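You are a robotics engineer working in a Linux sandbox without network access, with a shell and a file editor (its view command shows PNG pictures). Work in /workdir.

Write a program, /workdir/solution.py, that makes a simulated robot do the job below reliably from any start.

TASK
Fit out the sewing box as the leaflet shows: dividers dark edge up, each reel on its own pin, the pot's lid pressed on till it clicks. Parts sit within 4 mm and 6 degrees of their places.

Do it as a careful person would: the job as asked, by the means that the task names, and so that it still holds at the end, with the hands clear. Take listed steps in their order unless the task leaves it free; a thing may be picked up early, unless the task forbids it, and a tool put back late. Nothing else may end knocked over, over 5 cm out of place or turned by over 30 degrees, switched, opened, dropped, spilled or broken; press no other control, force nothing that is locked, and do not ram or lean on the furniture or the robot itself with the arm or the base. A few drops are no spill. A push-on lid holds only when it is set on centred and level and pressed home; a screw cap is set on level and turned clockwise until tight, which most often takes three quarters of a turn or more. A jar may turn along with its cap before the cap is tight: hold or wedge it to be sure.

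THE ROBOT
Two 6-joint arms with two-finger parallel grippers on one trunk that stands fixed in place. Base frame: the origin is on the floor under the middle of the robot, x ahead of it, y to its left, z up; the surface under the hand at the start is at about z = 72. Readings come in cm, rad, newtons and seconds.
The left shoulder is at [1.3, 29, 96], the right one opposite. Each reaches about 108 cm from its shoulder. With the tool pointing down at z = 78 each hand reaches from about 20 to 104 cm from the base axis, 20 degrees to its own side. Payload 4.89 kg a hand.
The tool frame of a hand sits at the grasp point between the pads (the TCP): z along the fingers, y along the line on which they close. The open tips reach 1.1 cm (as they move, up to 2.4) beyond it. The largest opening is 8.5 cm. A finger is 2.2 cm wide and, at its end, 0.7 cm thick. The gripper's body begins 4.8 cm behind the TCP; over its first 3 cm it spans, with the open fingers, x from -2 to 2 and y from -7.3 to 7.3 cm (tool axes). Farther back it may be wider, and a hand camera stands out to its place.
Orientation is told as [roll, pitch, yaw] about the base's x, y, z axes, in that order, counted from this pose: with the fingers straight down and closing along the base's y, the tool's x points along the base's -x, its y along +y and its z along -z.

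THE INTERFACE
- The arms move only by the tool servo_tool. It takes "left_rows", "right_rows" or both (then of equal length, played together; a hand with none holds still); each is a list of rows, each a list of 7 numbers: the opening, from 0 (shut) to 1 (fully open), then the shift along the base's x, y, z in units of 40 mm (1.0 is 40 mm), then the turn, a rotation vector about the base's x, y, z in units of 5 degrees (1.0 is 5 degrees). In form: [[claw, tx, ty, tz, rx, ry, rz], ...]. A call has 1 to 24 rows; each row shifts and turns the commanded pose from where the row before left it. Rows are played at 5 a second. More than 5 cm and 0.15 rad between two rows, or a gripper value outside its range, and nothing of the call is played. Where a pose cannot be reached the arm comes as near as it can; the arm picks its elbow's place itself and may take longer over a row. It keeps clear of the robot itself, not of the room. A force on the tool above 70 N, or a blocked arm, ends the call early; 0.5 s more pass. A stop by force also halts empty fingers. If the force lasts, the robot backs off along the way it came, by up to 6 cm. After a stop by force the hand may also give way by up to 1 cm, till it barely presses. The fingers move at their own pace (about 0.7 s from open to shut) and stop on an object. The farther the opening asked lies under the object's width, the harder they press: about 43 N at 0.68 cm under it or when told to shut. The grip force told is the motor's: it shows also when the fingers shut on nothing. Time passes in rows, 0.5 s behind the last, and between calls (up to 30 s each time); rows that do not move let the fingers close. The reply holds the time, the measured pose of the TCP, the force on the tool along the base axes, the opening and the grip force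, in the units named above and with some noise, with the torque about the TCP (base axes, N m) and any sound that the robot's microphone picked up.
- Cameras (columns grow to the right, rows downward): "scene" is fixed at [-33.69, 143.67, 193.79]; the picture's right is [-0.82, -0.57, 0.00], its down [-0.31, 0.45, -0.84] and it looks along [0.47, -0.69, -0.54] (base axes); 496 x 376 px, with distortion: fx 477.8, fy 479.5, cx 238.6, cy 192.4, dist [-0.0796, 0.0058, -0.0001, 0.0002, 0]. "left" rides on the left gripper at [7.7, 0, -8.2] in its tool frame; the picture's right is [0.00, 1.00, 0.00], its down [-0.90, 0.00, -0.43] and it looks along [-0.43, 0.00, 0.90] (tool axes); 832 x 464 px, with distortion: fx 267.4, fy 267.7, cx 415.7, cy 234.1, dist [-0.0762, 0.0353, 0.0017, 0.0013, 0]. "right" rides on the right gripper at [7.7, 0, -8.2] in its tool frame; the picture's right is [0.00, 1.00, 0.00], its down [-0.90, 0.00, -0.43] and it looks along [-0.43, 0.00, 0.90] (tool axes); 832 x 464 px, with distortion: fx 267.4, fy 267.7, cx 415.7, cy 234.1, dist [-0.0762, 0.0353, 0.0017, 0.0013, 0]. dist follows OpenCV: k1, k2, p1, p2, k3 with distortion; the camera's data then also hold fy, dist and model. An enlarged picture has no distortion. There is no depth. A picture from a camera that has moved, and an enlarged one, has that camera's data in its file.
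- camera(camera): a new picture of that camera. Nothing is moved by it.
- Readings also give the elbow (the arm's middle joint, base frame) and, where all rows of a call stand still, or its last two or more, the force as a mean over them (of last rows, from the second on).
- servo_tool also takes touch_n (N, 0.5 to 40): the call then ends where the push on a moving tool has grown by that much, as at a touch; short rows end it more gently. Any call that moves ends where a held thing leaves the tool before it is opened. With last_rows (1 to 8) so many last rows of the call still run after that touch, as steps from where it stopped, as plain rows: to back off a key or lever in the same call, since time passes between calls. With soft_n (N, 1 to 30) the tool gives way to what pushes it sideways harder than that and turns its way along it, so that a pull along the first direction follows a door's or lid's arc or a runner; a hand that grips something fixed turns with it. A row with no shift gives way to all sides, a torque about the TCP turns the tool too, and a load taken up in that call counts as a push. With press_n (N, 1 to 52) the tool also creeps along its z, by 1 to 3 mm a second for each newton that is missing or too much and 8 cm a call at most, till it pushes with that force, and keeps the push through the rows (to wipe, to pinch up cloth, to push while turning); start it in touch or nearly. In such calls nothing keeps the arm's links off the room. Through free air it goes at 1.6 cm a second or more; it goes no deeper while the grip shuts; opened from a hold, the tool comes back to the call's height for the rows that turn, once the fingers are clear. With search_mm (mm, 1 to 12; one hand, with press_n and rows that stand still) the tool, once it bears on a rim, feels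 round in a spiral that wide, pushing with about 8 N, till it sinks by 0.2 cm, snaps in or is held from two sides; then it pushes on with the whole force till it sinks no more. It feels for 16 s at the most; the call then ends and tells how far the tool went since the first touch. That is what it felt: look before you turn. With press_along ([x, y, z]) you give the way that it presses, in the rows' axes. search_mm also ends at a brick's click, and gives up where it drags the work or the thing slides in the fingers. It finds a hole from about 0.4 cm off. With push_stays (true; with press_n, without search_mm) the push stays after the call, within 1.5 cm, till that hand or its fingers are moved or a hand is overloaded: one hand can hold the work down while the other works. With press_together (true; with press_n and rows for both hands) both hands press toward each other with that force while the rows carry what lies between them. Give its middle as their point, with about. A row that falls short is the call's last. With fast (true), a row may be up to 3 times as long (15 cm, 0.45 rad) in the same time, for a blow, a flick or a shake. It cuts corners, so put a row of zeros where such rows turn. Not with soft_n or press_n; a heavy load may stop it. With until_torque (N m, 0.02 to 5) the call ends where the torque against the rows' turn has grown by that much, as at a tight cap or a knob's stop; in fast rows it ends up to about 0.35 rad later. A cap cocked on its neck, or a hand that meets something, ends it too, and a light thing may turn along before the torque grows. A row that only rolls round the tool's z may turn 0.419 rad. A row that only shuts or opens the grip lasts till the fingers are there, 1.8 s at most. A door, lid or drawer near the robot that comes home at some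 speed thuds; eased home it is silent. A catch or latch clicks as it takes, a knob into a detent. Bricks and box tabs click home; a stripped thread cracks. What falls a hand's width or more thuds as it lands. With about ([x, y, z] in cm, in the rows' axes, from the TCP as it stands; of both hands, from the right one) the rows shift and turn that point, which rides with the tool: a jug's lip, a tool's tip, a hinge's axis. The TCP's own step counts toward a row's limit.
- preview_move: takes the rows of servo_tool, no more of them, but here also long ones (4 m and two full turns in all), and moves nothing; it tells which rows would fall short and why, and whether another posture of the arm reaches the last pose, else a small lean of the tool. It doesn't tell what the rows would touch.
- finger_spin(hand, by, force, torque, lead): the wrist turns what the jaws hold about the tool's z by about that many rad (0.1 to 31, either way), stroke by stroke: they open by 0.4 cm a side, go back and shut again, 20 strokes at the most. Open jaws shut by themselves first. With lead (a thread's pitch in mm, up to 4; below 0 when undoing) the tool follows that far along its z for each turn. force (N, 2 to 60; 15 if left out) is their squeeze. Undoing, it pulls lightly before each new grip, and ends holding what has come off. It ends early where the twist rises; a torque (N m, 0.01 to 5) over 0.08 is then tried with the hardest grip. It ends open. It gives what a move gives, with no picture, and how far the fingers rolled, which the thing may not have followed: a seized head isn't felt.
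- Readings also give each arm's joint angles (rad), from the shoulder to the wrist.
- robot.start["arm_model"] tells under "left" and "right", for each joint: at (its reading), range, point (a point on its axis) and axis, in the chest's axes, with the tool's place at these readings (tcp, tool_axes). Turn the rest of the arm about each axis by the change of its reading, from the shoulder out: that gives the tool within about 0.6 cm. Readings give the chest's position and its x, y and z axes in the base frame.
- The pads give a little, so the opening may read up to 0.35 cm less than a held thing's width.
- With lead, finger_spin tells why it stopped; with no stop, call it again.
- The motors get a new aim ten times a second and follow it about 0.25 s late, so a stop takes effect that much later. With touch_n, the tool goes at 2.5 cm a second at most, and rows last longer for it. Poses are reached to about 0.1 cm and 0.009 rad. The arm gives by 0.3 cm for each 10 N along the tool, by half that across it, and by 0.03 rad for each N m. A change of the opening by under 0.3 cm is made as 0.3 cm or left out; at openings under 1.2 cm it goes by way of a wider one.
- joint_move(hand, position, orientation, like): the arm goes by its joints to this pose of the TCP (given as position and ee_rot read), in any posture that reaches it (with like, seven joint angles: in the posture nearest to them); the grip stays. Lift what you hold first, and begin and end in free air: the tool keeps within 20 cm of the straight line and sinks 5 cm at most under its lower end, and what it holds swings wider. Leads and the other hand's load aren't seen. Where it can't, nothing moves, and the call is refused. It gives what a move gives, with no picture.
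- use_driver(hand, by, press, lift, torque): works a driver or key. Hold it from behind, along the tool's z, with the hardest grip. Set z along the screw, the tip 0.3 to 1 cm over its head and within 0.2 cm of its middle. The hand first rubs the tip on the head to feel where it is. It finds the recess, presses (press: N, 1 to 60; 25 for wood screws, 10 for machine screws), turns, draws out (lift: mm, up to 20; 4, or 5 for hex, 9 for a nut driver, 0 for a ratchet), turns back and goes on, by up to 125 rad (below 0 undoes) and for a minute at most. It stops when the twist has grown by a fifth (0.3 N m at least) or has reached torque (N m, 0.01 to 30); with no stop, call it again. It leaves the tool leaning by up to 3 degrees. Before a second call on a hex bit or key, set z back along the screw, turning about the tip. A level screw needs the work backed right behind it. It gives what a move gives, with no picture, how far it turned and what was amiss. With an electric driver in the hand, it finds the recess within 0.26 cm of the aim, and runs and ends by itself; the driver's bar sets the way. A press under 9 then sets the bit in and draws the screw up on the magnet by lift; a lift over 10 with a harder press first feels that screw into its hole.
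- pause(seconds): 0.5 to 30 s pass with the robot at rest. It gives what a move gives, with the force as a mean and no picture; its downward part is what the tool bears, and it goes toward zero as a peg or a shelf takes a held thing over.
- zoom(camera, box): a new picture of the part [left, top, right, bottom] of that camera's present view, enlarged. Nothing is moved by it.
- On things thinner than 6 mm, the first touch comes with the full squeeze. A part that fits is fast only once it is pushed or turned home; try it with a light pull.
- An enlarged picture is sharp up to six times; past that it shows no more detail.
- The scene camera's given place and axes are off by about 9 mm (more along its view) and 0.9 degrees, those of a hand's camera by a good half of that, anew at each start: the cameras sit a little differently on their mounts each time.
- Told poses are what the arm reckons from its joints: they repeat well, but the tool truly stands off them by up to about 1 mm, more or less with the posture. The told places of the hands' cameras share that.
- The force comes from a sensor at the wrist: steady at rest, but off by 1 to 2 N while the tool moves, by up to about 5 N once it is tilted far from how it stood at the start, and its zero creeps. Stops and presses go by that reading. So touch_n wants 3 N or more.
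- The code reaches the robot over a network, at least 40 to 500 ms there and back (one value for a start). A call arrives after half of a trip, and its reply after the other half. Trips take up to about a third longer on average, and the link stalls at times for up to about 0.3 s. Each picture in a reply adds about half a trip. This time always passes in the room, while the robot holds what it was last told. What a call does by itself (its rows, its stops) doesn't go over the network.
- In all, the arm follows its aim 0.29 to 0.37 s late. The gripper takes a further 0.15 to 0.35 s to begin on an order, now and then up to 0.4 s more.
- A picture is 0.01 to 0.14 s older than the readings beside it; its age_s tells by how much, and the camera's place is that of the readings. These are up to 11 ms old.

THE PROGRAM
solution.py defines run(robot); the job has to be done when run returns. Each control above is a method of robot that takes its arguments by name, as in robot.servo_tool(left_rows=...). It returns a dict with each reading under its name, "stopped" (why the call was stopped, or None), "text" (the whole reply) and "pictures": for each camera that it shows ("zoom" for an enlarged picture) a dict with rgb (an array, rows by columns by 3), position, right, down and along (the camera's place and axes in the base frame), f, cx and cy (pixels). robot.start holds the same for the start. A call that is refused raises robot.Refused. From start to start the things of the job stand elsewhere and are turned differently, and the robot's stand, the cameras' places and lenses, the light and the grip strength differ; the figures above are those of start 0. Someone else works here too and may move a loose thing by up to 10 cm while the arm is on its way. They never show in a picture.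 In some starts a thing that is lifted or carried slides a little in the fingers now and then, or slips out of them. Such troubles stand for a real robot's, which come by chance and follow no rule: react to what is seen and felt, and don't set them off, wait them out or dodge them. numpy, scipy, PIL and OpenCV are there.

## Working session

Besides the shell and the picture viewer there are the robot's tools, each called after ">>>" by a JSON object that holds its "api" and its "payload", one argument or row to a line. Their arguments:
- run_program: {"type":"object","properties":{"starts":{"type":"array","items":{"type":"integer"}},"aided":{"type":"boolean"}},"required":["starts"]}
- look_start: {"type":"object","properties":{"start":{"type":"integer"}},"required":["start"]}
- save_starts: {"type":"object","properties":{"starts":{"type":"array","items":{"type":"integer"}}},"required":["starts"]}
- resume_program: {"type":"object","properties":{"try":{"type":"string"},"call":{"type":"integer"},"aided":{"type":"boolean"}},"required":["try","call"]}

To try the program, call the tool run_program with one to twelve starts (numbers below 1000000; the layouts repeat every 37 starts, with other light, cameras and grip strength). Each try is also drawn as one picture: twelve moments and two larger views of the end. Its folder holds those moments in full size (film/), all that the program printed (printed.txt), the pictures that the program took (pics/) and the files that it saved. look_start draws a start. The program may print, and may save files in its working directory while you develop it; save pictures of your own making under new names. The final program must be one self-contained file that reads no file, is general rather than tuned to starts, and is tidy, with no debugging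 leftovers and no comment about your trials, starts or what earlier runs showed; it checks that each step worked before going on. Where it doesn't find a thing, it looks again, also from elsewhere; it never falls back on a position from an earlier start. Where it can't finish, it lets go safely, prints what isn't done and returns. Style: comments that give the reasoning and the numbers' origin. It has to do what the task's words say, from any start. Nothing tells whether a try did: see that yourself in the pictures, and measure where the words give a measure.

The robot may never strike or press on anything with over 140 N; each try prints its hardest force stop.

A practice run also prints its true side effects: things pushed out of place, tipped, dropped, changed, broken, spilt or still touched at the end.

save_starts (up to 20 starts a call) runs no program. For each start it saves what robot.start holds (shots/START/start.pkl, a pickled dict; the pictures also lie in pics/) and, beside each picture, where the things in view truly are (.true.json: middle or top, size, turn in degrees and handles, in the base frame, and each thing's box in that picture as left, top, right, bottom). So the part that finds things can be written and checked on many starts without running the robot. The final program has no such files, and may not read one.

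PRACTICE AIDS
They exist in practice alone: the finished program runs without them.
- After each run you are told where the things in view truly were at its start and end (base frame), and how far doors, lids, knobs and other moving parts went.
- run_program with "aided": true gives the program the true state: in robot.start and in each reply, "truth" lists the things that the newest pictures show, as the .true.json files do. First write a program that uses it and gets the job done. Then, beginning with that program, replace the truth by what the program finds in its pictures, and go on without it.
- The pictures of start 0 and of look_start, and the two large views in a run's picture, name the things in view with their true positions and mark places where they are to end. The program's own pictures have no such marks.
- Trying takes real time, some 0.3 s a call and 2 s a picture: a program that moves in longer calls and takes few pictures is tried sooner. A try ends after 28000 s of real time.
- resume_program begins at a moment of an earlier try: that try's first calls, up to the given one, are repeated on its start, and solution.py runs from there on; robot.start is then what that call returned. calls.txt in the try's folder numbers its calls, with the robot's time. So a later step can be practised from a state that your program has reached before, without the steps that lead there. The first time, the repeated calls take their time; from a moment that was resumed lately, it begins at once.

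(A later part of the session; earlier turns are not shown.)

View /workdir/pics/a.png

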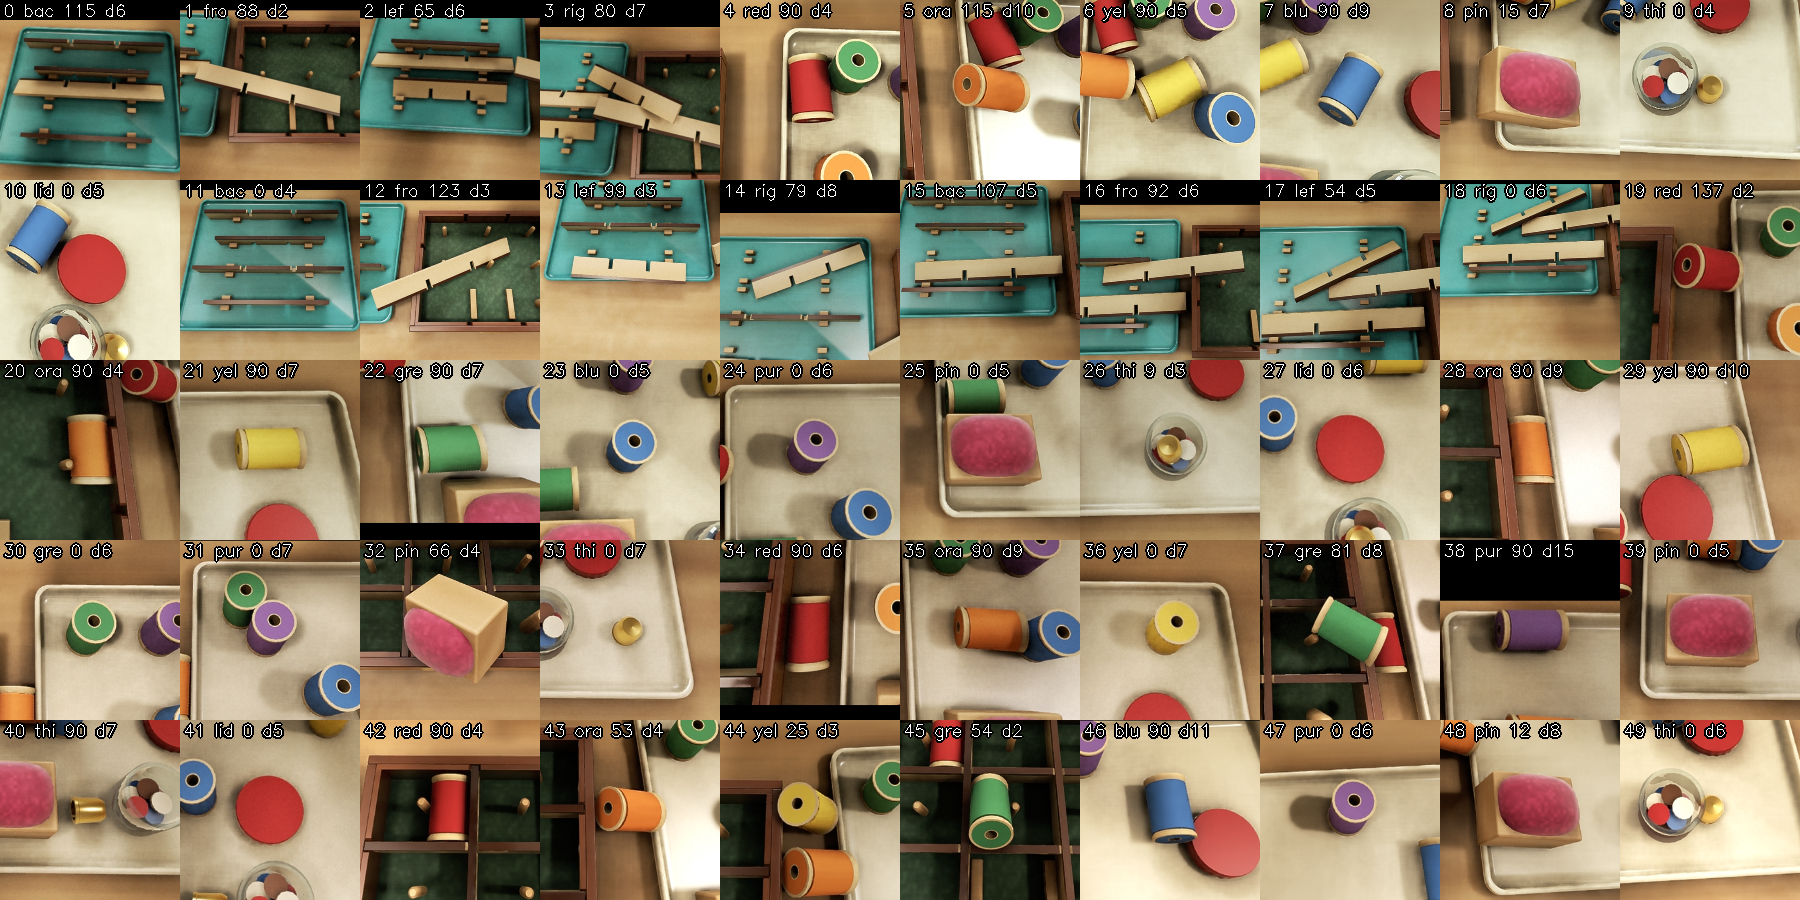

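```bash
cd /workdir && wc -l src/*.py && cat src/a_geo.py src/b_shapes.py src/c_models.py
```

```text
   67 src/a_geo.py
  162 src/b_shapes.py
  118 src/c_models.py
  158 src/d_view.py
  159 src/e_find.py
  139 src/f_hand.py
  512 src/g_job.py
   93 src/proto.py
   73 src/proto_hand.py
   31 src/study.py
   73 src/z_shim.py
 1585 total
import copy
import itertools
from dataclasses import dataclass, field, replace
from functools import cached_property

import cv2
import numpy as np
from scipy.optimize import least_squares
from scipy.spatial import ConvexHull
from scipy.spatial.transform import Rotation

UP = np.array([0.0, 0.0, 1.0])
rad = np.radians


def pose(shift=(0, 0, 0), turn=(0, 0, 0)):
    """A 4x4 pose from a shift and a rotation vector."""
    T = np.eye(4)
    T[:3, :3] = cv2.Rodrigues(np.asarray(turn, float))[0]
    T[:3, 3] = shift
    return T


def inverse(T):
    return np.linalg.inv(T)


def apply(T, points):
    return np.asarray(points, float) @ T[:3, :3].T + T[:3, 3]


def shifted(T, shift):
    return pose(shift) @ T


def turned(T, about, turn):
    return pose(about, turn) @ pose(-about) @ T


def at_height(T, z):
    return shifted(T, UP * (z - T[2, 3]))


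def turn_between(A, B):
    """The rotation vector, in base axes, that turns pose A into pose B."""
    return Rotation.from_matrix(B[:3, :3] @ A[:3, :3].T).as_rotvec()


def yaw_of(T):
    return np.arctan2(T[1, 0], T[0, 0])


def wrap(angle, period=2 * np.pi):
    return (angle + period / 2) % period - period / 2


def norm(v):
    return np.linalg.norm(v, axis=-1)


def tool_pose(point, heading, lean=0.0):
    """Fingers down, the camera facing `heading`, the tips swung that way by `lean`."""
    return pose(point, UP * heading) @ pose(turn=(0, np.pi - lean, 0))


def heading_of(T):
    return np.arctan2(-T[0, 1], T[1, 1])


# --------------------------------------------------------------------------- shapes

class Solid:
    """A convex piece of a thing: its bounding planes and samples along its edges.

    A row of `edges` is: point (3), tangent (3), the normals of the two faces that meet
    there (3 + 3; zero on the flank of a round piece), the rounding radius, a weight and
    whether the edge shows as a crease too, and not only in outline.
    """

    def __init__(self, planes, edges, corners, clear=False, bevel=0.0):
        self.planes = np.array(planes, float)
        self.edges = np.array(edges, float).reshape(-1, 15)
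        self.corners = np.array(corners, float)
        self.clear = clear
        self.graze = 0.03 + 0.3 * bevel  # a sight line may cut this deep into the sharp-edged hull

    def depth(self, points):
        """How far points lie inside; negative outside."""
        return (self.planes[:, 3] - points @ self.planes[:, :3].T).min(axis=-1)

    def hides(self, eye, points):
        """Whether the sight line to each point passes through."""
        room = self.planes[:, 3] - self.graze - self.planes[:, :3] @ eye
        rate = (points - eye) @ self.planes[:, :3].T + 1e-12
        t = room / rate
        return np.where(rate < 0, t, 0).max(axis=1, initial=0) < np.where(rate > 0, t, 1).min(axis=1, initial=1)


def along(low, high, step=0.35):
    """Evenly spread samples that keep off the two ends."""
    n = max(2, int(round(abs(high - low) / step)))
    return low + (np.arange(n) + 0.5) / n * (high - low)


def block(xs, ys, zs, weight=1.0, bevel=0.0, creases=False, step=0.35, foot=1.0):
    """A cuboid. `foot` weighs its lower edges, which shadows blur."""
    limits = np.sort([xs, ys, zs], axis=1).astype(float)
    axes = np.eye(3)
    faces = [(k, sign * axes[k], limits[k, end]) for k in range(3) for end, sign in enumerate((-1, 1))]
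    edges = []
    for (i, n1, a), (j, n2, b) in itertools.combinations(faces, 2):
        w = weight * (foot if n2[2] < 0 else 1)
        if i != j and w:
            k = 3 - i - j
            corner = a * axes[i] + b * axes[j] - bevel * (n1 + n2)
            edges += [[*(corner + s * axes[k]), *np.cross(n1, n2), *n1, *n2, bevel, w, creases]
                      for s in along(*limits[k], step)]
    return Solid([[*n, n[k] * a] for k, n, a in faces], edges, list(itertools.product(*limits)), bevel=bevel)


def round_piece(radii, zs, at=(0, 0), weight=1.0, rims=(1, 1), creases=False, clear=False):
    """A cylinder, or with two radii a cone's stump, along z. `rims` weighs its two circles."""
    radii = np.broadcast_to(radii, 2).astype(float)
    ends = np.array([[*at, z] for z in zs], float)
    slope = (radii[0] - radii[1]) / (zs[1] - zs[0])
    spokes = [np.array([np.cos(a), np.sin(a), 0]) for a in along(0, 2 * np.pi, min(0.6, 0.3 / radii.max()))]
    sides = [(s + slope * UP) / np.hypot(1, slope) for s in spokes]
    inscribed = np.cos(np.pi / len(spokes))
    planes = [[*n, n @ (ends[0] + radii[0] * inscribed * s)] for s, n in zip(spokes, sides)]
    planes += [[0, 0, -1, -zs[0]], [0, 0, 1, zs[1]]]
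    edges = [[*(end + r * s), *np.cross(UP, s), *n, *cap, 0, w, creases]
             for end, r, cap, w in zip(ends, radii, (-UP, UP), rims) if w for s, n in zip(spokes, sides)]
    edges += [[*at, z, *(way * UP), *np.zeros(6), np.interp(z, zs, radii), weight, 0]
              for z in along(*zs) for way in (-1, 1) if weight]
    return Solid(planes, edges, [end + r * s for end, r in zip(ends, radii) for s in spokes], clear)


def lump(points):
    """The hull of some points: it hides and obstructs, but has no sharp edges."""
    return Solid(ConvexHull(points).equations * [1, 1, 1, -1], [], points)


def marking(points, tangents, facing, weight):
    """Edges drawn on a face; they fill no space."""
    edges = [[*p, *t, *facing, *facing, 0, weight, True] for p, t in zip(points, tangents)]
    return Solid([[0, 0, 0, -1e3]], edges, points, clear=True)


def circle(radius, z, step=0.3):
    angles = along(0, 2 * np.pi, min(0.6, step / radius))
    return np.c_[radius * np.cos(angles), radius * np.sin(angles), np.full(len(angles), z)]


def line(start, end, count):
    return np.linspace(start, end, count)


def loop(points, weight=1.0):
    tangents = np.roll(points, -1, axis=0) - np.roll(points, 1, axis=0)
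    return marking(points, tangents / norm(tangents)[:, None], UP, weight)


class Shape:
    """A rigid thing made of solids, with its origin in the middle of its foot."""

    def __init__(self, *solids):
        self.solids, self.load = solids, []
        self.corners = np.vstack([s.corners for s in solids])
        self.middle = (self.corners.min(axis=0) + self.corners.max(axis=0)) / 2
        self.radius = norm(self.corners - self.middle).max()
        self.edges = np.vstack([s.edges for s in solids])
        # Where a face runs on flush into the next solid, no edge is seen.
        n1, n2 = self.edges[:, 6:9], self.edges[:, 9:12]
        sharp = self.edges[:, :3] + self.edges[:, 12:13] * (n1 + n2)
        self.flush = [(self.depth(sharp + 0.1 * b - 0.03 * a) > 0) & (self.depth(sharp + 0.1 * b + 0.03 * a) < 0)
                      for a, b in ((n1, n2), (n2, n1))]

    def holding(self, load):
        """The same shape with things riding in it, which hide some of its edges."""
        loaded = copy.copy(self)
        loaded.load = load
        return loaded

    @cached_property
    def filling(self):
        """Points spread through the inside."""
        ranges = [along(low, high, 0.7) for low, high in zip(self.corners.min(axis=0), self.corners.max(axis=0))]
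        points = np.array(list(itertools.product(*ranges)))
        return points[self.depth(points) > 0.1]

    def depth(self, points):
        return np.max([s.depth(points) for s in self.solids], axis=0)

    def hides(self, T, eye, points):
        back = inverse(T)
        eye, points = apply(back, eye), apply(back, points)
        rays = (points - eye) / norm(points - eye)[:, None]
        near = np.flatnonzero(norm(np.cross(rays, self.middle - eye)) < self.radius)
        hidden = np.zeros(len(points), bool)
        for solid in self.solids:
            if len(near) and not solid.clear:
                hidden[near] |= solid.hides(eye, points[near])
        for shape, X in self.load:
            hidden |= shape.hides(X, eye, points)
        return hidden

    def outline(self, T, eye):
        """Points, tangents, weights and numbers of the edge samples that face the eye."""
        e = self.edges
        ray = apply(inverse(T), eye) - e[:, :3]
        n1, n2, radius = e[:, 6:9], e[:, 9:12], e[:, 12]
        front1, front2 = (ray * n1).sum(axis=1) > 0, (ray * n2).sum(axis=1) > 0
        flank = ~n1.any(axis=1)
        seen = flank | (front1 != front2) | (front1 & (e[:, 14] > 0))
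        seen &= ~(front1 & self.flush[0] | front2 & self.flush[1])
        # On a rounded edge the outline lies where the sight line grazes it.
        side = np.cross(ray, e[:, 3:6])
        distance = norm(side)[:, None] + 1e-9
        seen &= distance[:, 0] - radius > 0.1 * norm(ray)  # an edge seen end-on has no direction
        sine = np.minimum(radius[:, None] / distance, 1)
        toward = np.cross(e[:, 3:6], side)
        side *= np.where((side * (n1 + n2)).sum(axis=1) < 0, -1, 1)[:, None]
        points = e[:, :3] + sine * (np.sqrt(1 - sine ** 2) * side + sine * toward)
        return apply(T, points[seen]), e[seen, 3:6] @ T[:3, :3].T, e[seen, 13], np.flatnonzero(seen)


def overlaps(shape, T, others):
    points = apply(T, shape.filling)
    return any(other.depth(apply(inverse(X), points)).max() > 0 for other, X in others)


# --------------------------------------------------------------------------- the kit
# Sizes are in cm, as measured on the parts. The box's axes: x to the right, y to the back.

TABLE = 72.0  # nominal; each hand measures it anew on the box
TRAY_FLOOR = 0.5
FLOOR, RIM, PIN_TOP, PEG_TOP = 1.0, 3.8, 4.4, 5.4
PITCH_X, PITCH_Y = 7.0, 5.4  # from one compartment to the next
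TELLING = 3.0  # the weight of a divider's ends, which tell a long one from a short one


@dataclass(eq=False)
class Kind:
    """What a sort of thing looks like and how it is held."""
    shape: Shape
    paint: list  # (colour, points on the surface, the share of them that should show it)
    period: float = 0.0  # the turn about z after which it is the same again; 0 if it is round
    width: float = 0.0  # between the pads
    clear: float = 0.0  # the fingertips stay this far over its foot, to clear what stands round its place
    grip_x: float = 0.0  # where along its length it is held
    entry: float = RIM  # the height over the table at which its foot first meets its place
    aside: float = 0.0  # it is measured this far along x from its place, where the view is better
    seated: float = 0.6  # stopped less than this far over its seat, it is past all that could catch it

    @property
    def height(self):
        return self.shape.corners[:, 2].max()


def box_kind():
    solids = [block((-11.2, 11.2), (-8.8, 8.8), (0, FLOOR), weight=0)]
    for s in (-1, 1):
        # Walls, a rail for the pot, and the lining that is cut by the dividers' grooves.
        solids += [block((-11.3, 11.3), (s * 8.2, s * 8.9), (0, RIM), 0.4, 0.1, step=0.5, foot=0),
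                   block((s * 10.6, s * 11.3), (-8.2, 8.2), (0, RIM), 0.4, 0.1, step=0.5, foot=0),
                   block((s * 2.28, s * 3.08), (-7.38, -3.4), (FLOOR, 1.85), 0.5, 0.1, step=0.5, foot=0)]
        solids += [block(xs, (s * 7.8, s * 8.2), (FLOOR, RIM), 0.6, creases=True, step=0.5)
                   for xs in ((-10.6, -3.79), (-3.21, 3.21), (3.79, 10.6))]
        solids += [block((s * 10.2, s * 10.6), ys, (FLOOR, RIM), 0.6, creases=True, step=0.5)
                   for ys in ((-7.8, -2.99), (-2.41, 2.41), (2.99, 7.8))]
    posts = [(x, y, 0.32, PIN_TOP) for x in (-1, 0, 1) for y in (0, 1)] + [(1, -1, 0.6, PEG_TOP)]
    for x, y, radius, top in posts:
        at = (x * PITCH_X, y * PITCH_Y)
        solids += [round_piece(radius, (FLOOR, top - 0.25), at, rims=(0, 1)),
                   round_piece((radius, radius - 0.1), (top - 0.25, top), at, weight=0, rims=(0, 1))]
    corners = np.array([(-10.7, -8.3, RIM), (10.7, -8.3, RIM), (10.7, 8.3, RIM), (-10.7, 8.3, RIM)])
    rim = np.vstack([line(a, b, 8) for a, b in zip(corners, np.roll(corners, 1, axis=0))])
    felt = np.array([(x * PITCH_X + dx, y * PITCH_Y + dy, FLOOR) for x, y, _, _ in posts for dx in (-1.9, 1.9) for dy in (-1, 1)])
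    return Kind(Shape(*solids), [("dark wood", rim, 0.6), ("felt", felt, 0.4)], 2 * np.pi)


def divider_kind(half, notch, notches_up):
    ys, top = (-0.25, 0.25), RIM - FLOOR
    cut = 0.44 if notches_up else 0.29  # a notch flares at its mouth
    cut_up, whole = [(-half, -notch - cut), (cut - notch, notch - cut), (notch + cut, half)], [(-half, half)]
    upper, lower = (cut_up, whole) if notches_up else (whole, cut_up)
    solids = [block(xs, ys, (top / 2, top), creases=True, foot=0) for xs in upper]
    solids += [block(xs, ys, (0, top / 2), 0.3) for xs in lower]
    # Only the few cross edges fix it lengthwise, so they are sampled densely.
    solids += [marking(line((x, -0.15, top), (x, 0.15, top), 4), [(0, 1, 0)] * 4, UP, TELLING if abs(x) == half else 1)
               for x in np.ravel(upper)]
    paint = [("dark wood", line((s * 0.5, 0, top), (s * (half - 0.3), 0, top), 10), 0.4) for s in (-1, 1)]
    # Held this far off its middle, one end lies right under the camera; it shows best against the pale table.
    return Kind(Shape(*solids), paint, np.pi, width=0.5, clear=1.1, grip_x=min(0, 9.0 - half), aside=-1.7, seated=0.25)


def reel_kind(colour):
    shape = Shape(round_piece(1.46, (4.1, 4.4), weight=0, rims=(0, 1), creases=True),
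                  round_piece(1.42, (0.3, 4.1), weight=0.6, rims=(0, 0)),
                  round_piece(1.46, (0, 0.3), weight=0, rims=(0.6, 0)),
                  loop(circle(1.3, 4.42)), loop(circle(0.38, 4.42)))
    paint = [(colour, circle(0.85, 4.42, 0.7), 0.9), (colour + " thread", circle(1.45, 3.0, 0.8), 0.5)]
    return Kind(shape, paint, width=2.9, clear=2.4, entry=PIN_TOP)


def cushion_kind():
    def oval(scale, z, step):
        spokes = circle(1, 0, step)
        return np.sign(spokes) * abs(spokes) ** 0.65 * [2.1 * scale, 2.9 * scale, 0] + z * UP

    dome = np.vstack([oval(scale, z, 0.4) for scale, z in ((1, 4.0), (0.93, 4.7), (0.7, 5.3), (0.3, 5.6))])
    shape = Shape(block((-2.3, 2.3), (-3.1, 3.1), (0, 4), bevel=0.15, foot=0.6), lump(dome), loop(oval(1, 4.02, 0.15), 0.5))
    return Kind(shape, [("pink", oval(0.6, 5.45, 0.5), 0.8)], np.pi, width=6.2, clear=2.95)


BOX = box_kind()
LONG = divider_kind(10.55, PITCH_X / 2, notches_up=True)
SHORT = divider_kind(8.15, PITCH_Y / 2, notches_up=False)
DIVIDERS = (LONG, SHORT)
CUSHION = cushion_kind()
BUTTONS = np.vstack([circle(r, 1.8, 0.5) for r in (0.7, 1.3)])
POT = Kind(Shape(round_piece(2.16, (0, 4.03), rims=(0.7, 1), clear=True), loop(circle(1.81, 4.2), 0.7)),
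           [("blue", BUTTONS, 0.05), ("red", BUTTONS, 0.08)], width=4.3, clear=2.95)
THIMBLE = Kind(Shape(round_piece((0.91, 0.84), (0, 1.72)),
                     round_piece((0.84, 0.66), (1.72, 2.2), weight=0, rims=(0, 1), creases=True)),
               [("brass", np.vstack([circle(0.4, 2.2), circle(0.78, 1.95), circle(0.88, 1.0)]), 0.4)], width=1.8, clear=0.5, entry=PEG_TOP)
LID = Kind(Shape(round_piece((2.41, 2.45), (0, 0.95), weight=0, rims=(0.3, 0)),
                 round_piece((2.45, 2.38), (0.95, 1.1), weight=0, rims=(0, 1), creases=True)),
           [("red", np.vstack([circle(0.3, 1.1), circle(1.9, 1.1, 1)]), 0.9)], width=4.85, clear=0.2, entry=FLOOR + 4.2, aside=2.5, seated=0.25)


def tip_reach(opening):
    """How far the fingertips stand beyond the TCP: the fingers swing on an arc as they open."""
    return np.interp(opening, [0, 1.7, 2.9, 4.25, 5.1, 6.45, 8.52], [2.42, 2.44, 2.38, 2.23, 2.08, 1.8, 1.09])


def gripper_shape(opening, margin=0.0):
    """Pads, their holders, the linkage and the body, in the tool frame."""
    y, tip, m = opening / 2, tip_reach(opening), margin
    solids = [block((-3.2, 3.2), (-7.3, 7.3), (-7, -5.5), weight=0)]
    for s in (-1, 1):
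        solids += [block((-1.1 - m, 1.1 + m), (s * (y - m / 3), s * (y + 0.7 + m)), (tip - 3.8, tip + m), weight=0),
                   block((-0.8 - m, 0.8 + m), (s * y, s * (y + 1.4 + m)), (tip - 3.8, tip - 0.2 + m), weight=0),
                   block((-1.4 - m, 1.4 + m), (s * (y - m / 3), s * (y + 2.1 + m)), (-6, tip - 3.3 + m), weight=0)]
        solids += [block((-2 - m, 2 + m), (s * min(y, 1.2 + k), s * (min(y + out, 7.3) + m)), (-6, tip - back + m), weight=0)
                   for k, out, back in ((4, 3.8, 4.0), (3, 5.0, 5.0), (1.5, 7.3, 6.0))]
    return Shape(*solids)
```

```bash
cd /workdir && cat src/d_view.py src/e_find.py
```

```text
# --------------------------------------------------------------------------- pictures

def told_camera(picture):
    T = np.eye(4)
    T[:3] = np.array([picture[k] for k in ("right", "down", "along", "position")]).T
    return T


class View:
    """One enlarged (so undistorted) picture, with the camera's corrected pose."""

    def __init__(self, picture, correction, gains, tool, opening):
        self.image = cv2.GaussianBlur((picture["rgb"] * gains).astype(np.float32), (0, 0), 0.9)
        self.size = np.array(self.image.shape[1::-1])
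        self.focal, self.centre = picture["f"], np.array([picture["cx"], picture["cy"]])
        self.told = told_camera(picture)
        self.camera = self.told @ correction
        self.tool = tool
        self.gripper = gripper_shape(opening, margin=0.15)
        # Most of a picture is plain surface, so its median contrast is that of the grain.
        rows = self.image[::8]
        self.grain = np.median(norm(rows[:, 2:] - rows[:, :-2]) / (rows[:, 1:-1].mean(axis=2) + 60))

    @property
    def eye(self):
        return self.camera[:3, 3]

    def local(self, points):
        return (points - self.eye) @ self.camera[:3, :3]

    def project(self, points):
        q = self.local(points)
        return self.focal * q[..., :2] / np.maximum(q[..., 2:], 0.1) + self.centre

    def shows(self, points, things=()):
        """Whether points are in the picture and hidden neither by the gripper nor by `things`."""
        pixels = self.project(points)
        seen = ((pixels > 4) & (pixels < self.size - 5)).all(axis=1)
        for shape, T in [(self.gripper, self.tool), *things]:
            seen[seen] = ~shape.hides(T, self.eye, points[seen])
        return seen

    def sample(self, pixels, image=None):
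        image = self.image if image is None else image
        return cv2.remap(image, pixels.astype(np.float32), None, cv2.INTER_LINEAR, borderMode=cv2.BORDER_REPLICATE)

    def colours(self, points, things):
        """The colours of those points that are in sight."""
        return self.sample(self.project(points)[None])[0][self.shows(points, things)]

    def edges_of(self, shape, T, others):
        """The edge samples in sight: points, directions in the picture, weights."""
        points, tangents, weights, index = shape.outline(T, self.eye)
        seen = self.shows(points, [(shape, T), *others])
        points = points[seen]
        ways = self.project(points + 0.01 * tangents[seen]) - self.project(points)
        return points, ways / norm(ways)[:, None], weights[seen], index[seen]

    def match(self, shape, T, others, reach):
        """Finds the picture's edge within `reach` cm of each sample.

        Returns the samples, the normals of the planes through the eye and the edges found,
        the samples' distances from these planes (cm; infinite without an edge) and weights.
        """
        points, ways, weights, index = self.edges_of(shape, T, others)
        if not len(points):
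            return points, points, weights, weights, index
        pixels, across = self.project(points), ways[:, ::-1] * [1, -1]
        span = np.maximum(reach * self.focal / self.local(points)[:, 2], 2.0)
        n = int(min(span.max(), 60)) + 3
        lines = pixels[:, None] + np.arange(-n, n + 1)[:, None] * across[:, None]
        colours = sum(self.sample(lines + k * ways[:, None]) for k in (-2, 0, 2)) / 3
        slope = norm(colours[:, 2:] - colours[:, :-2])
        left, mid, right = slope[:, :-2], slope[:, 1:-1], slope[:, 2:]
        contrast = mid / (colours[:, 2:-2].mean(axis=2) + 60)
        offsets = np.arange(2 - n, n - 1) / span[:, None]
        peaks = (mid >= left) & (mid > right) & (abs(offsets) <= 1) & (contrast > 0.02 + 1.7 * self.grain)
        merit = peaks * np.sqrt(np.minimum(contrast, 0.5)) * np.exp(-1.5 * offsets ** 2)
        best = np.arange(len(points)), merit.argmax(axis=1)
        fraction = (left[best] - right[best]) / np.minimum(2 * (left[best] + right[best]) - 4 * mid[best], -1e-6)
        found = pixels + (best[1] + 2 - n + np.clip(fraction, -1, 1))[:, None] * across
        normals = np.c_[across, ((self.centre - found) * across).sum(axis=1) / self.focal] @ self.camera[:3, :3].T
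        normals /= norm(normals)[:, None]
        misses = np.where(merit[best] > 0, ((points - self.eye) * normals).sum(axis=1), np.inf)
        return points, normals, misses, weights, index


def fit(views, shape, start, slack, others=(), reaches=(0.15, 0.1, 0.07, 0.07)):
    """Moves a shape till its edges lie on those in the pictures (robust Gauss-Newton).

    `slack` is how far it may plausibly be from `start`: shifts and turns in its own axes.
    Returns the pose and the share of the expected edges that were found in place.
    """
    slack, pivot = np.asarray(slack, float), pose(shape.middle)
    state, T, share = np.zeros(6), start, 0.0
    for reach in reaches:
        rows = []
        for view in views:
            points, normals, misses, weights, _ = view.match(shape, T, others, reach)
            normals = normals @ T[:3, :3]
            # An edge is located to half a pixel, and the shapes are true to 0.15 mm.
            noise = np.hypot(0.015, 0.5 * view.local(points)[:, 2] / view.focal)
            rows.append(np.c_[normals, np.cross(apply(inverse(T @ pivot), points), normals), misses, weights, noise])
        rows = np.vstack(rows)
        J, misses, weights, noise = rows[:, :6], np.minimum(rows[:, 6], 1e3), rows[:, 7], rows[:, 8]
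        if (misses < 1e3).sum() < 8:
            return T, 0.0
        step = np.zeros(6)
        for scale in (reach, reach / 2, reach / 4, reach / 4):
            w = weights / (4 * noise ** 2) / (1 + ((misses + J @ step) / np.maximum(scale, 1.5 * noise)) ** 2) ** 2
            step = -np.linalg.solve(J.T @ (J * w[:, None]) + np.diag(slack ** -2), J.T @ (w * misses) + state / slack ** 2)
        state += step
        T = start @ pivot @ pose(state[:3], state[3:]) @ inverse(pivot)
        found = abs(misses + J @ step) < 2 * noise
        share = weights[found].sum() / weights.sum()
        if (weights == TELLING).any():
            share *= (1 + found[weights == TELLING].mean()) / 2
    return T, share


def slopes_of(image, blur):
    """Colour gradients along columns and rows, relative to the brightness so that shade does not matter."""
    soft = cv2.GaussianBlur(image, (0, 0), blur)
    scale = np.float32(np.hypot(blur, 1.2)) / (soft.mean(axis=2, keepdims=True) + 60)
    return [np.gradient(soft, axis=k) * scale for k in (1, 0)]


def edge_merit(slopes, ways):
    """0 to 1: how clearly an edge runs along `ways`. Saturates, so that a few strong edges do not win."""
    across = norm(slopes[0] * ways[..., 1:] - slopes[1] * ways[..., :1])
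    lengthwise = norm(slopes[0] * ways[..., :1] + slopes[1] * ways[..., 1:])
    return across / (across + lengthwise + 0.06)


def slide(views, shape, starts, shifts, others=()):
    """Tries each start pose at each of the shifts; returns the pose with most edge under its outline."""
    scores, totals = np.zeros((len(starts), len(shifts))), np.full((len(starts), 1), 5.0)
    for view in views:
        distance = max(view.local(apply(starts[0], shape.middle))[2], 8)
        slopes = slopes_of(view.image, max(0.8, 0.06 * view.focal / distance))
        for k, T in enumerate(starts):
            points, ways, weights, _ = view.edges_of(shape, T, others)
            if len(points):
                some = slice(None, None, 1 + len(points) // 300 * 2)
                pixels = view.project(points[some] + shifts[:, None])
                scores[k] += edge_merit([view.sample(pixels, s) for s in slopes], np.float32(ways[some])) @ weights[some]
                totals[k] += weights[some].sum()
    # Among equals the least shift wins.
    start, shift = np.unravel_index((scores / totals - 0.005 * norm(shifts)).argmax(), scores.shape)
    return shifted(starts[start], shifts[shift])


def grid(reach, step, axes=np.eye(3)[:2]):
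    """Shifts along the given axes, up to `reach` either way."""
    ranges = [np.arange(-int(r / step), int(r / step) + 1) * step for r in np.broadcast_to(reach, len(axes))]
    return np.stack(np.meshgrid(*ranges), axis=-1).reshape(-1, len(axes)) @ np.asarray(axes)


# --------------------------------------------------------------------------- finding things

# Hue range in degrees and least saturation, after the colour cast has been taken out.
COLOURS = {
    "red": (-5, 12, 0.4), "red thread": (-8, 12, 0.45),
    "orange": (20, 39, 0.5), "orange thread": (14, 28, 0.6),
    "yellow": (43, 62, 0.35), "yellow thread": (35, 55, 0.55),
    "green": (85, 150, 0.2), "green thread": (70, 150, 0.3),
    "blue": (190, 235, 0.2), "blue thread": (190, 235, 0.15),
    "purple": (255, 325, 0.15), "purple thread": (255, 350, 0.15),
    "pink": (-28, -4, 0.25), "brass": (38, 56, 0.48), "dark wood": (0, 25, 0.12), "felt": (65, 150, 0.12),
}
TABLE_TINT = np.array([1.0, 0.79, 0.52])  # the oak top, which serves as the grey card
# A part in plain sight scores 0.7 to 1; clutter seldom reaches 0.5.
SEEN, SURE = 0.55, 0.8


def colour_match(image, colour):
    """0 to 1 for each pixel; the borders of a class are soft, 5 degrees and 0.1 wide."""
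    low, high, least = COLOURS[colour]
    hue, saturation, value = cv2.split(cv2.cvtColor(image, cv2.COLOR_RGB2HSV))
    outside = abs(wrap(hue - (low + high) / 2, 360)) - (high - low) / 2
    return np.clip(1 - outside / 5, 0, 1) * np.clip(1 + (saturation - least) / 0.1, 0, 1) * (value > 25)


def paint_match(views, kind, T, others):
    """0 to 1: whether the thing's colours are where they should be."""
    scores = []
    for colour, points, share in kind.paint:
        found = np.vstack([view.colours(apply(T, points), [(kind.shape, T), *others]) for view in views])
        if len(found) > 2:
            scores.append(min(1, colour_match(found[None], colour).mean() / share))
    return (np.mean(scores) + min(scores)) / 2 if scores else 0.0


def scan(view, kind, rest, reach):
    """Yields the likeliest poses within `reach` of the pose `rest`, at any turn about the vertical.

    The picture is redrawn as seen from above, at the height of the thing's top. There the top's
    outline and colours are the same everywhere, so all places can be scored at once.
    """
    shape, middle = kind.shape, apply(rest, kind.shape.middle)
    above = middle + 100 * UP
    points, tangents, weights, _ = shape.outline(rest, above)
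    seen = ~shape.hides(rest, above, points)
    middle[2] = np.percentile(points[seen, 2], 70)
    seen = np.flatnonzero(seen & (abs(points[:, 2] - middle[2]) < 0.7))
    seen = seen[::1 + len(seen) // 160 * 2]
    paint = [(colour, apply(rest, p), share) for colour, p, share in kind.paint]
    paint = [(colour, p[~shape.hides(rest, above, p)], share) for colour, p, share in paint]
    paint = [entry for entry in paint if len(entry[1]) > 2]

    cell = max(0.1, shape.radius / 60, reach / 150)
    inner, border = int(reach / cell), int(1.5 * shape.radius / cell) + 2
    side = 2 * inner + 1
    steps = np.arange(-inner - border, inner + border + 1) * cell
    ground = np.stack([*np.meshgrid(middle[0] + steps, middle[1] + steps), np.zeros((len(steps),) * 2)], axis=-1)
    soft = cv2.GaussianBlur(view.image, (0, 0), 0.4 * cell * view.focal / norm(middle - view.eye))

    def from_above(height):
        pixels = view.project(ground + height * UP)
        return view.sample(np.clip(pixels, 0, view.size), soft), ((pixels > 2) & (pixels < view.size - 3)).all(axis=2)

    plan, inside = from_above(middle[2])
    slopes = slopes_of(plan, 0.6)
    edges = [cv2.dilate(edge_merit(slopes, np.float32([np.cos(a), np.sin(a)])) * inside, np.ones((3, 3)))
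             for a in np.arange(12) * np.pi / 12]
    colours = {}
    for colour, spots, _ in paint:
        plan, inside = from_above(spots[:, 2].mean())
        colours[colour] = np.float32(colour_match(plan, colour) * inside)

    def gather(maps, spots, weights, turn):
        total = np.zeros((side, side), np.float32)
        offsets = np.rint(apply(turn, spots - middle)[:, :2] / cell).astype(int) + border
        for values, (x, y), weight in zip(maps, offsets, weights / weights.sum()):
            cv2.scaleAdd(values[y:y + side, x:x + side], weight, total, total)
        return total

    period = kind.period if rest[2, 2] > 0.9 else 2 * np.pi
    best, best_turn = np.zeros((side, side), np.float32), np.zeros((side, side))
    for angle in np.arange(0, period + 1e-6, 2 * cell / shape.radius):
        turn = pose(turn=UP * angle)
        bins = np.rint((np.arctan2(tangents[seen, 1], tangents[seen, 0]) + angle) * 12 / np.pi).astype(int) % 12
        score = gather([edges[k] for k in bins], points[seen], weights[seen], turn)
        for colour, spots, share in paint:
            score *= 0.3 + 0.7 * np.minimum(gather(itertools.repeat(colours[colour]), spots, np.ones(len(spots)), turn) / share, 1)
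        best_turn[score > best] = angle
        best = np.maximum(best, score)
    for _ in range(60):
        y, x = np.unravel_index(best.argmax(), best.shape)
        if best[y, x] < 0.1:
            return
        cv2.circle(best, (int(x), int(y)), int(max(1.2, shape.radius / 5) / cell), 0, -1)
        yield shifted(turned(rest, middle, UP * best_turn[y, x]), ((x - inner) * cell, (y - inner) * cell, 0))


def track(views, kind, T, others, reach=0.6, depth=0.0):
    """Measures a thing that rests within `reach` of pose T, and within `depth` of it along the sight line.

    Returns how well it was recognised (0 to 1) and its pose.
    """
    shape = kind.shape
    middle = apply(T, shape.middle)
    ray = (views[0].eye - middle) / norm(views[0].eye - middle)
    turns = (0, -1, 1, -2, 2) if kind.period or abs(T[2, 2]) < 0.9 else (0,)
    starts = [turned(T, middle, UP * k * 0.15 / shape.radius) for k in turns]
    T = slide(views, shape, starts, grid((reach, reach, depth / 2), 0.12, [(1, 0, 0), (0, 1, 0), 2 * ray]), others)
    vertical = abs(T[2, :3])
    T, share = fit(views, shape, T, np.r_[0.3 - vertical * (0 if depth else 0.25), 0.002 + 0.05 * vertical], others)
    return share * paint_match(views, kind, T, others), T


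def locate(views, kind, rest, reach, heights, others, count):
    """All sightings of a kind standing near the pose `rest` at one of the heights, as (quality, pose).

    A candidate from one picture has to suit the other pictures too. That tells its height,
    and rules out the parts that are only printed on the leaflet.
    """
    found = []
    for view in views:
        fresh = (T for T in scan(view, kind, rest, reach)
                 if not overlaps(kind.shape, T, [*others, *((kind.shape, X) for quality, X in found if quality > SURE)]))
        for T in itertools.islice(fresh, count):
            ray = apply(T, UP * kind.height) - view.eye
            found += [track(views, kind, shifted(T, ray * (z - T[2, 3]) / ray[2]), others, 0.4) for z in heights]
    return found


def locate_box(view, kind, rest, reach, others=(), depth=1.8):
    """Sightings of the box. From above it is the same both ways round but for its pins, so both are tried."""
    return [track([view], kind, T @ pose(turn=UP * turn), others, 0.5, depth)
            for T in itertools.islice(scan(view, kind, rest, reach), 2) for turn in (0, np.pi)]


def best_of(sightings):
    return max(sightings, key=lambda sighting: sighting[0], default=(0.0, None))


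def fit_held(view, kind, T, squared):
    """Measures a part in the fingers. It can slide along the pads, and swing about the line on which they close."""
    shape, y = kind.shape, view.tool[:3, 1]
    x = np.cross(y, UP)
    # A divider is seen edge-on, which tells nothing of its height.
    drop = 0 if squared or kind in DIVIDERS else 1.2
    slack = [0.06, 0.1, 0.005 + drop / 3, 0.003, 0.001 if squared else 0.003, 0.01]
    shifts = grid((0.11, 0.16, drop), 0.05, [x, y, UP])
    best, share = fit([view], shape, slide([view], shape, [T], shifts[shifts[:, 2] < 0.6]), slack)
    T = shifted(T, y * (y @ (best - T)[:3, 3]))
    pads = apply(view.tool, UP * (tip_reach(kind.width) - 0.8))
    # Its weight pulls it straight down; any other move has to suit the picture clearly better.
    for swings, gain in (([0], 0.06), (range(-10, 11), 0.1))[:1 if squared else 2]:
        starts = [turned(T, pads, y * k * 0.13 / shape.radius) for k in swings]
        moved = fit([view], shape, slide([view], shape, starts, grid((1.2, drop), 0.07, [x, UP])), slack)
        if moved[1] > share + gain:
            best, share = moved
    return best, share
```

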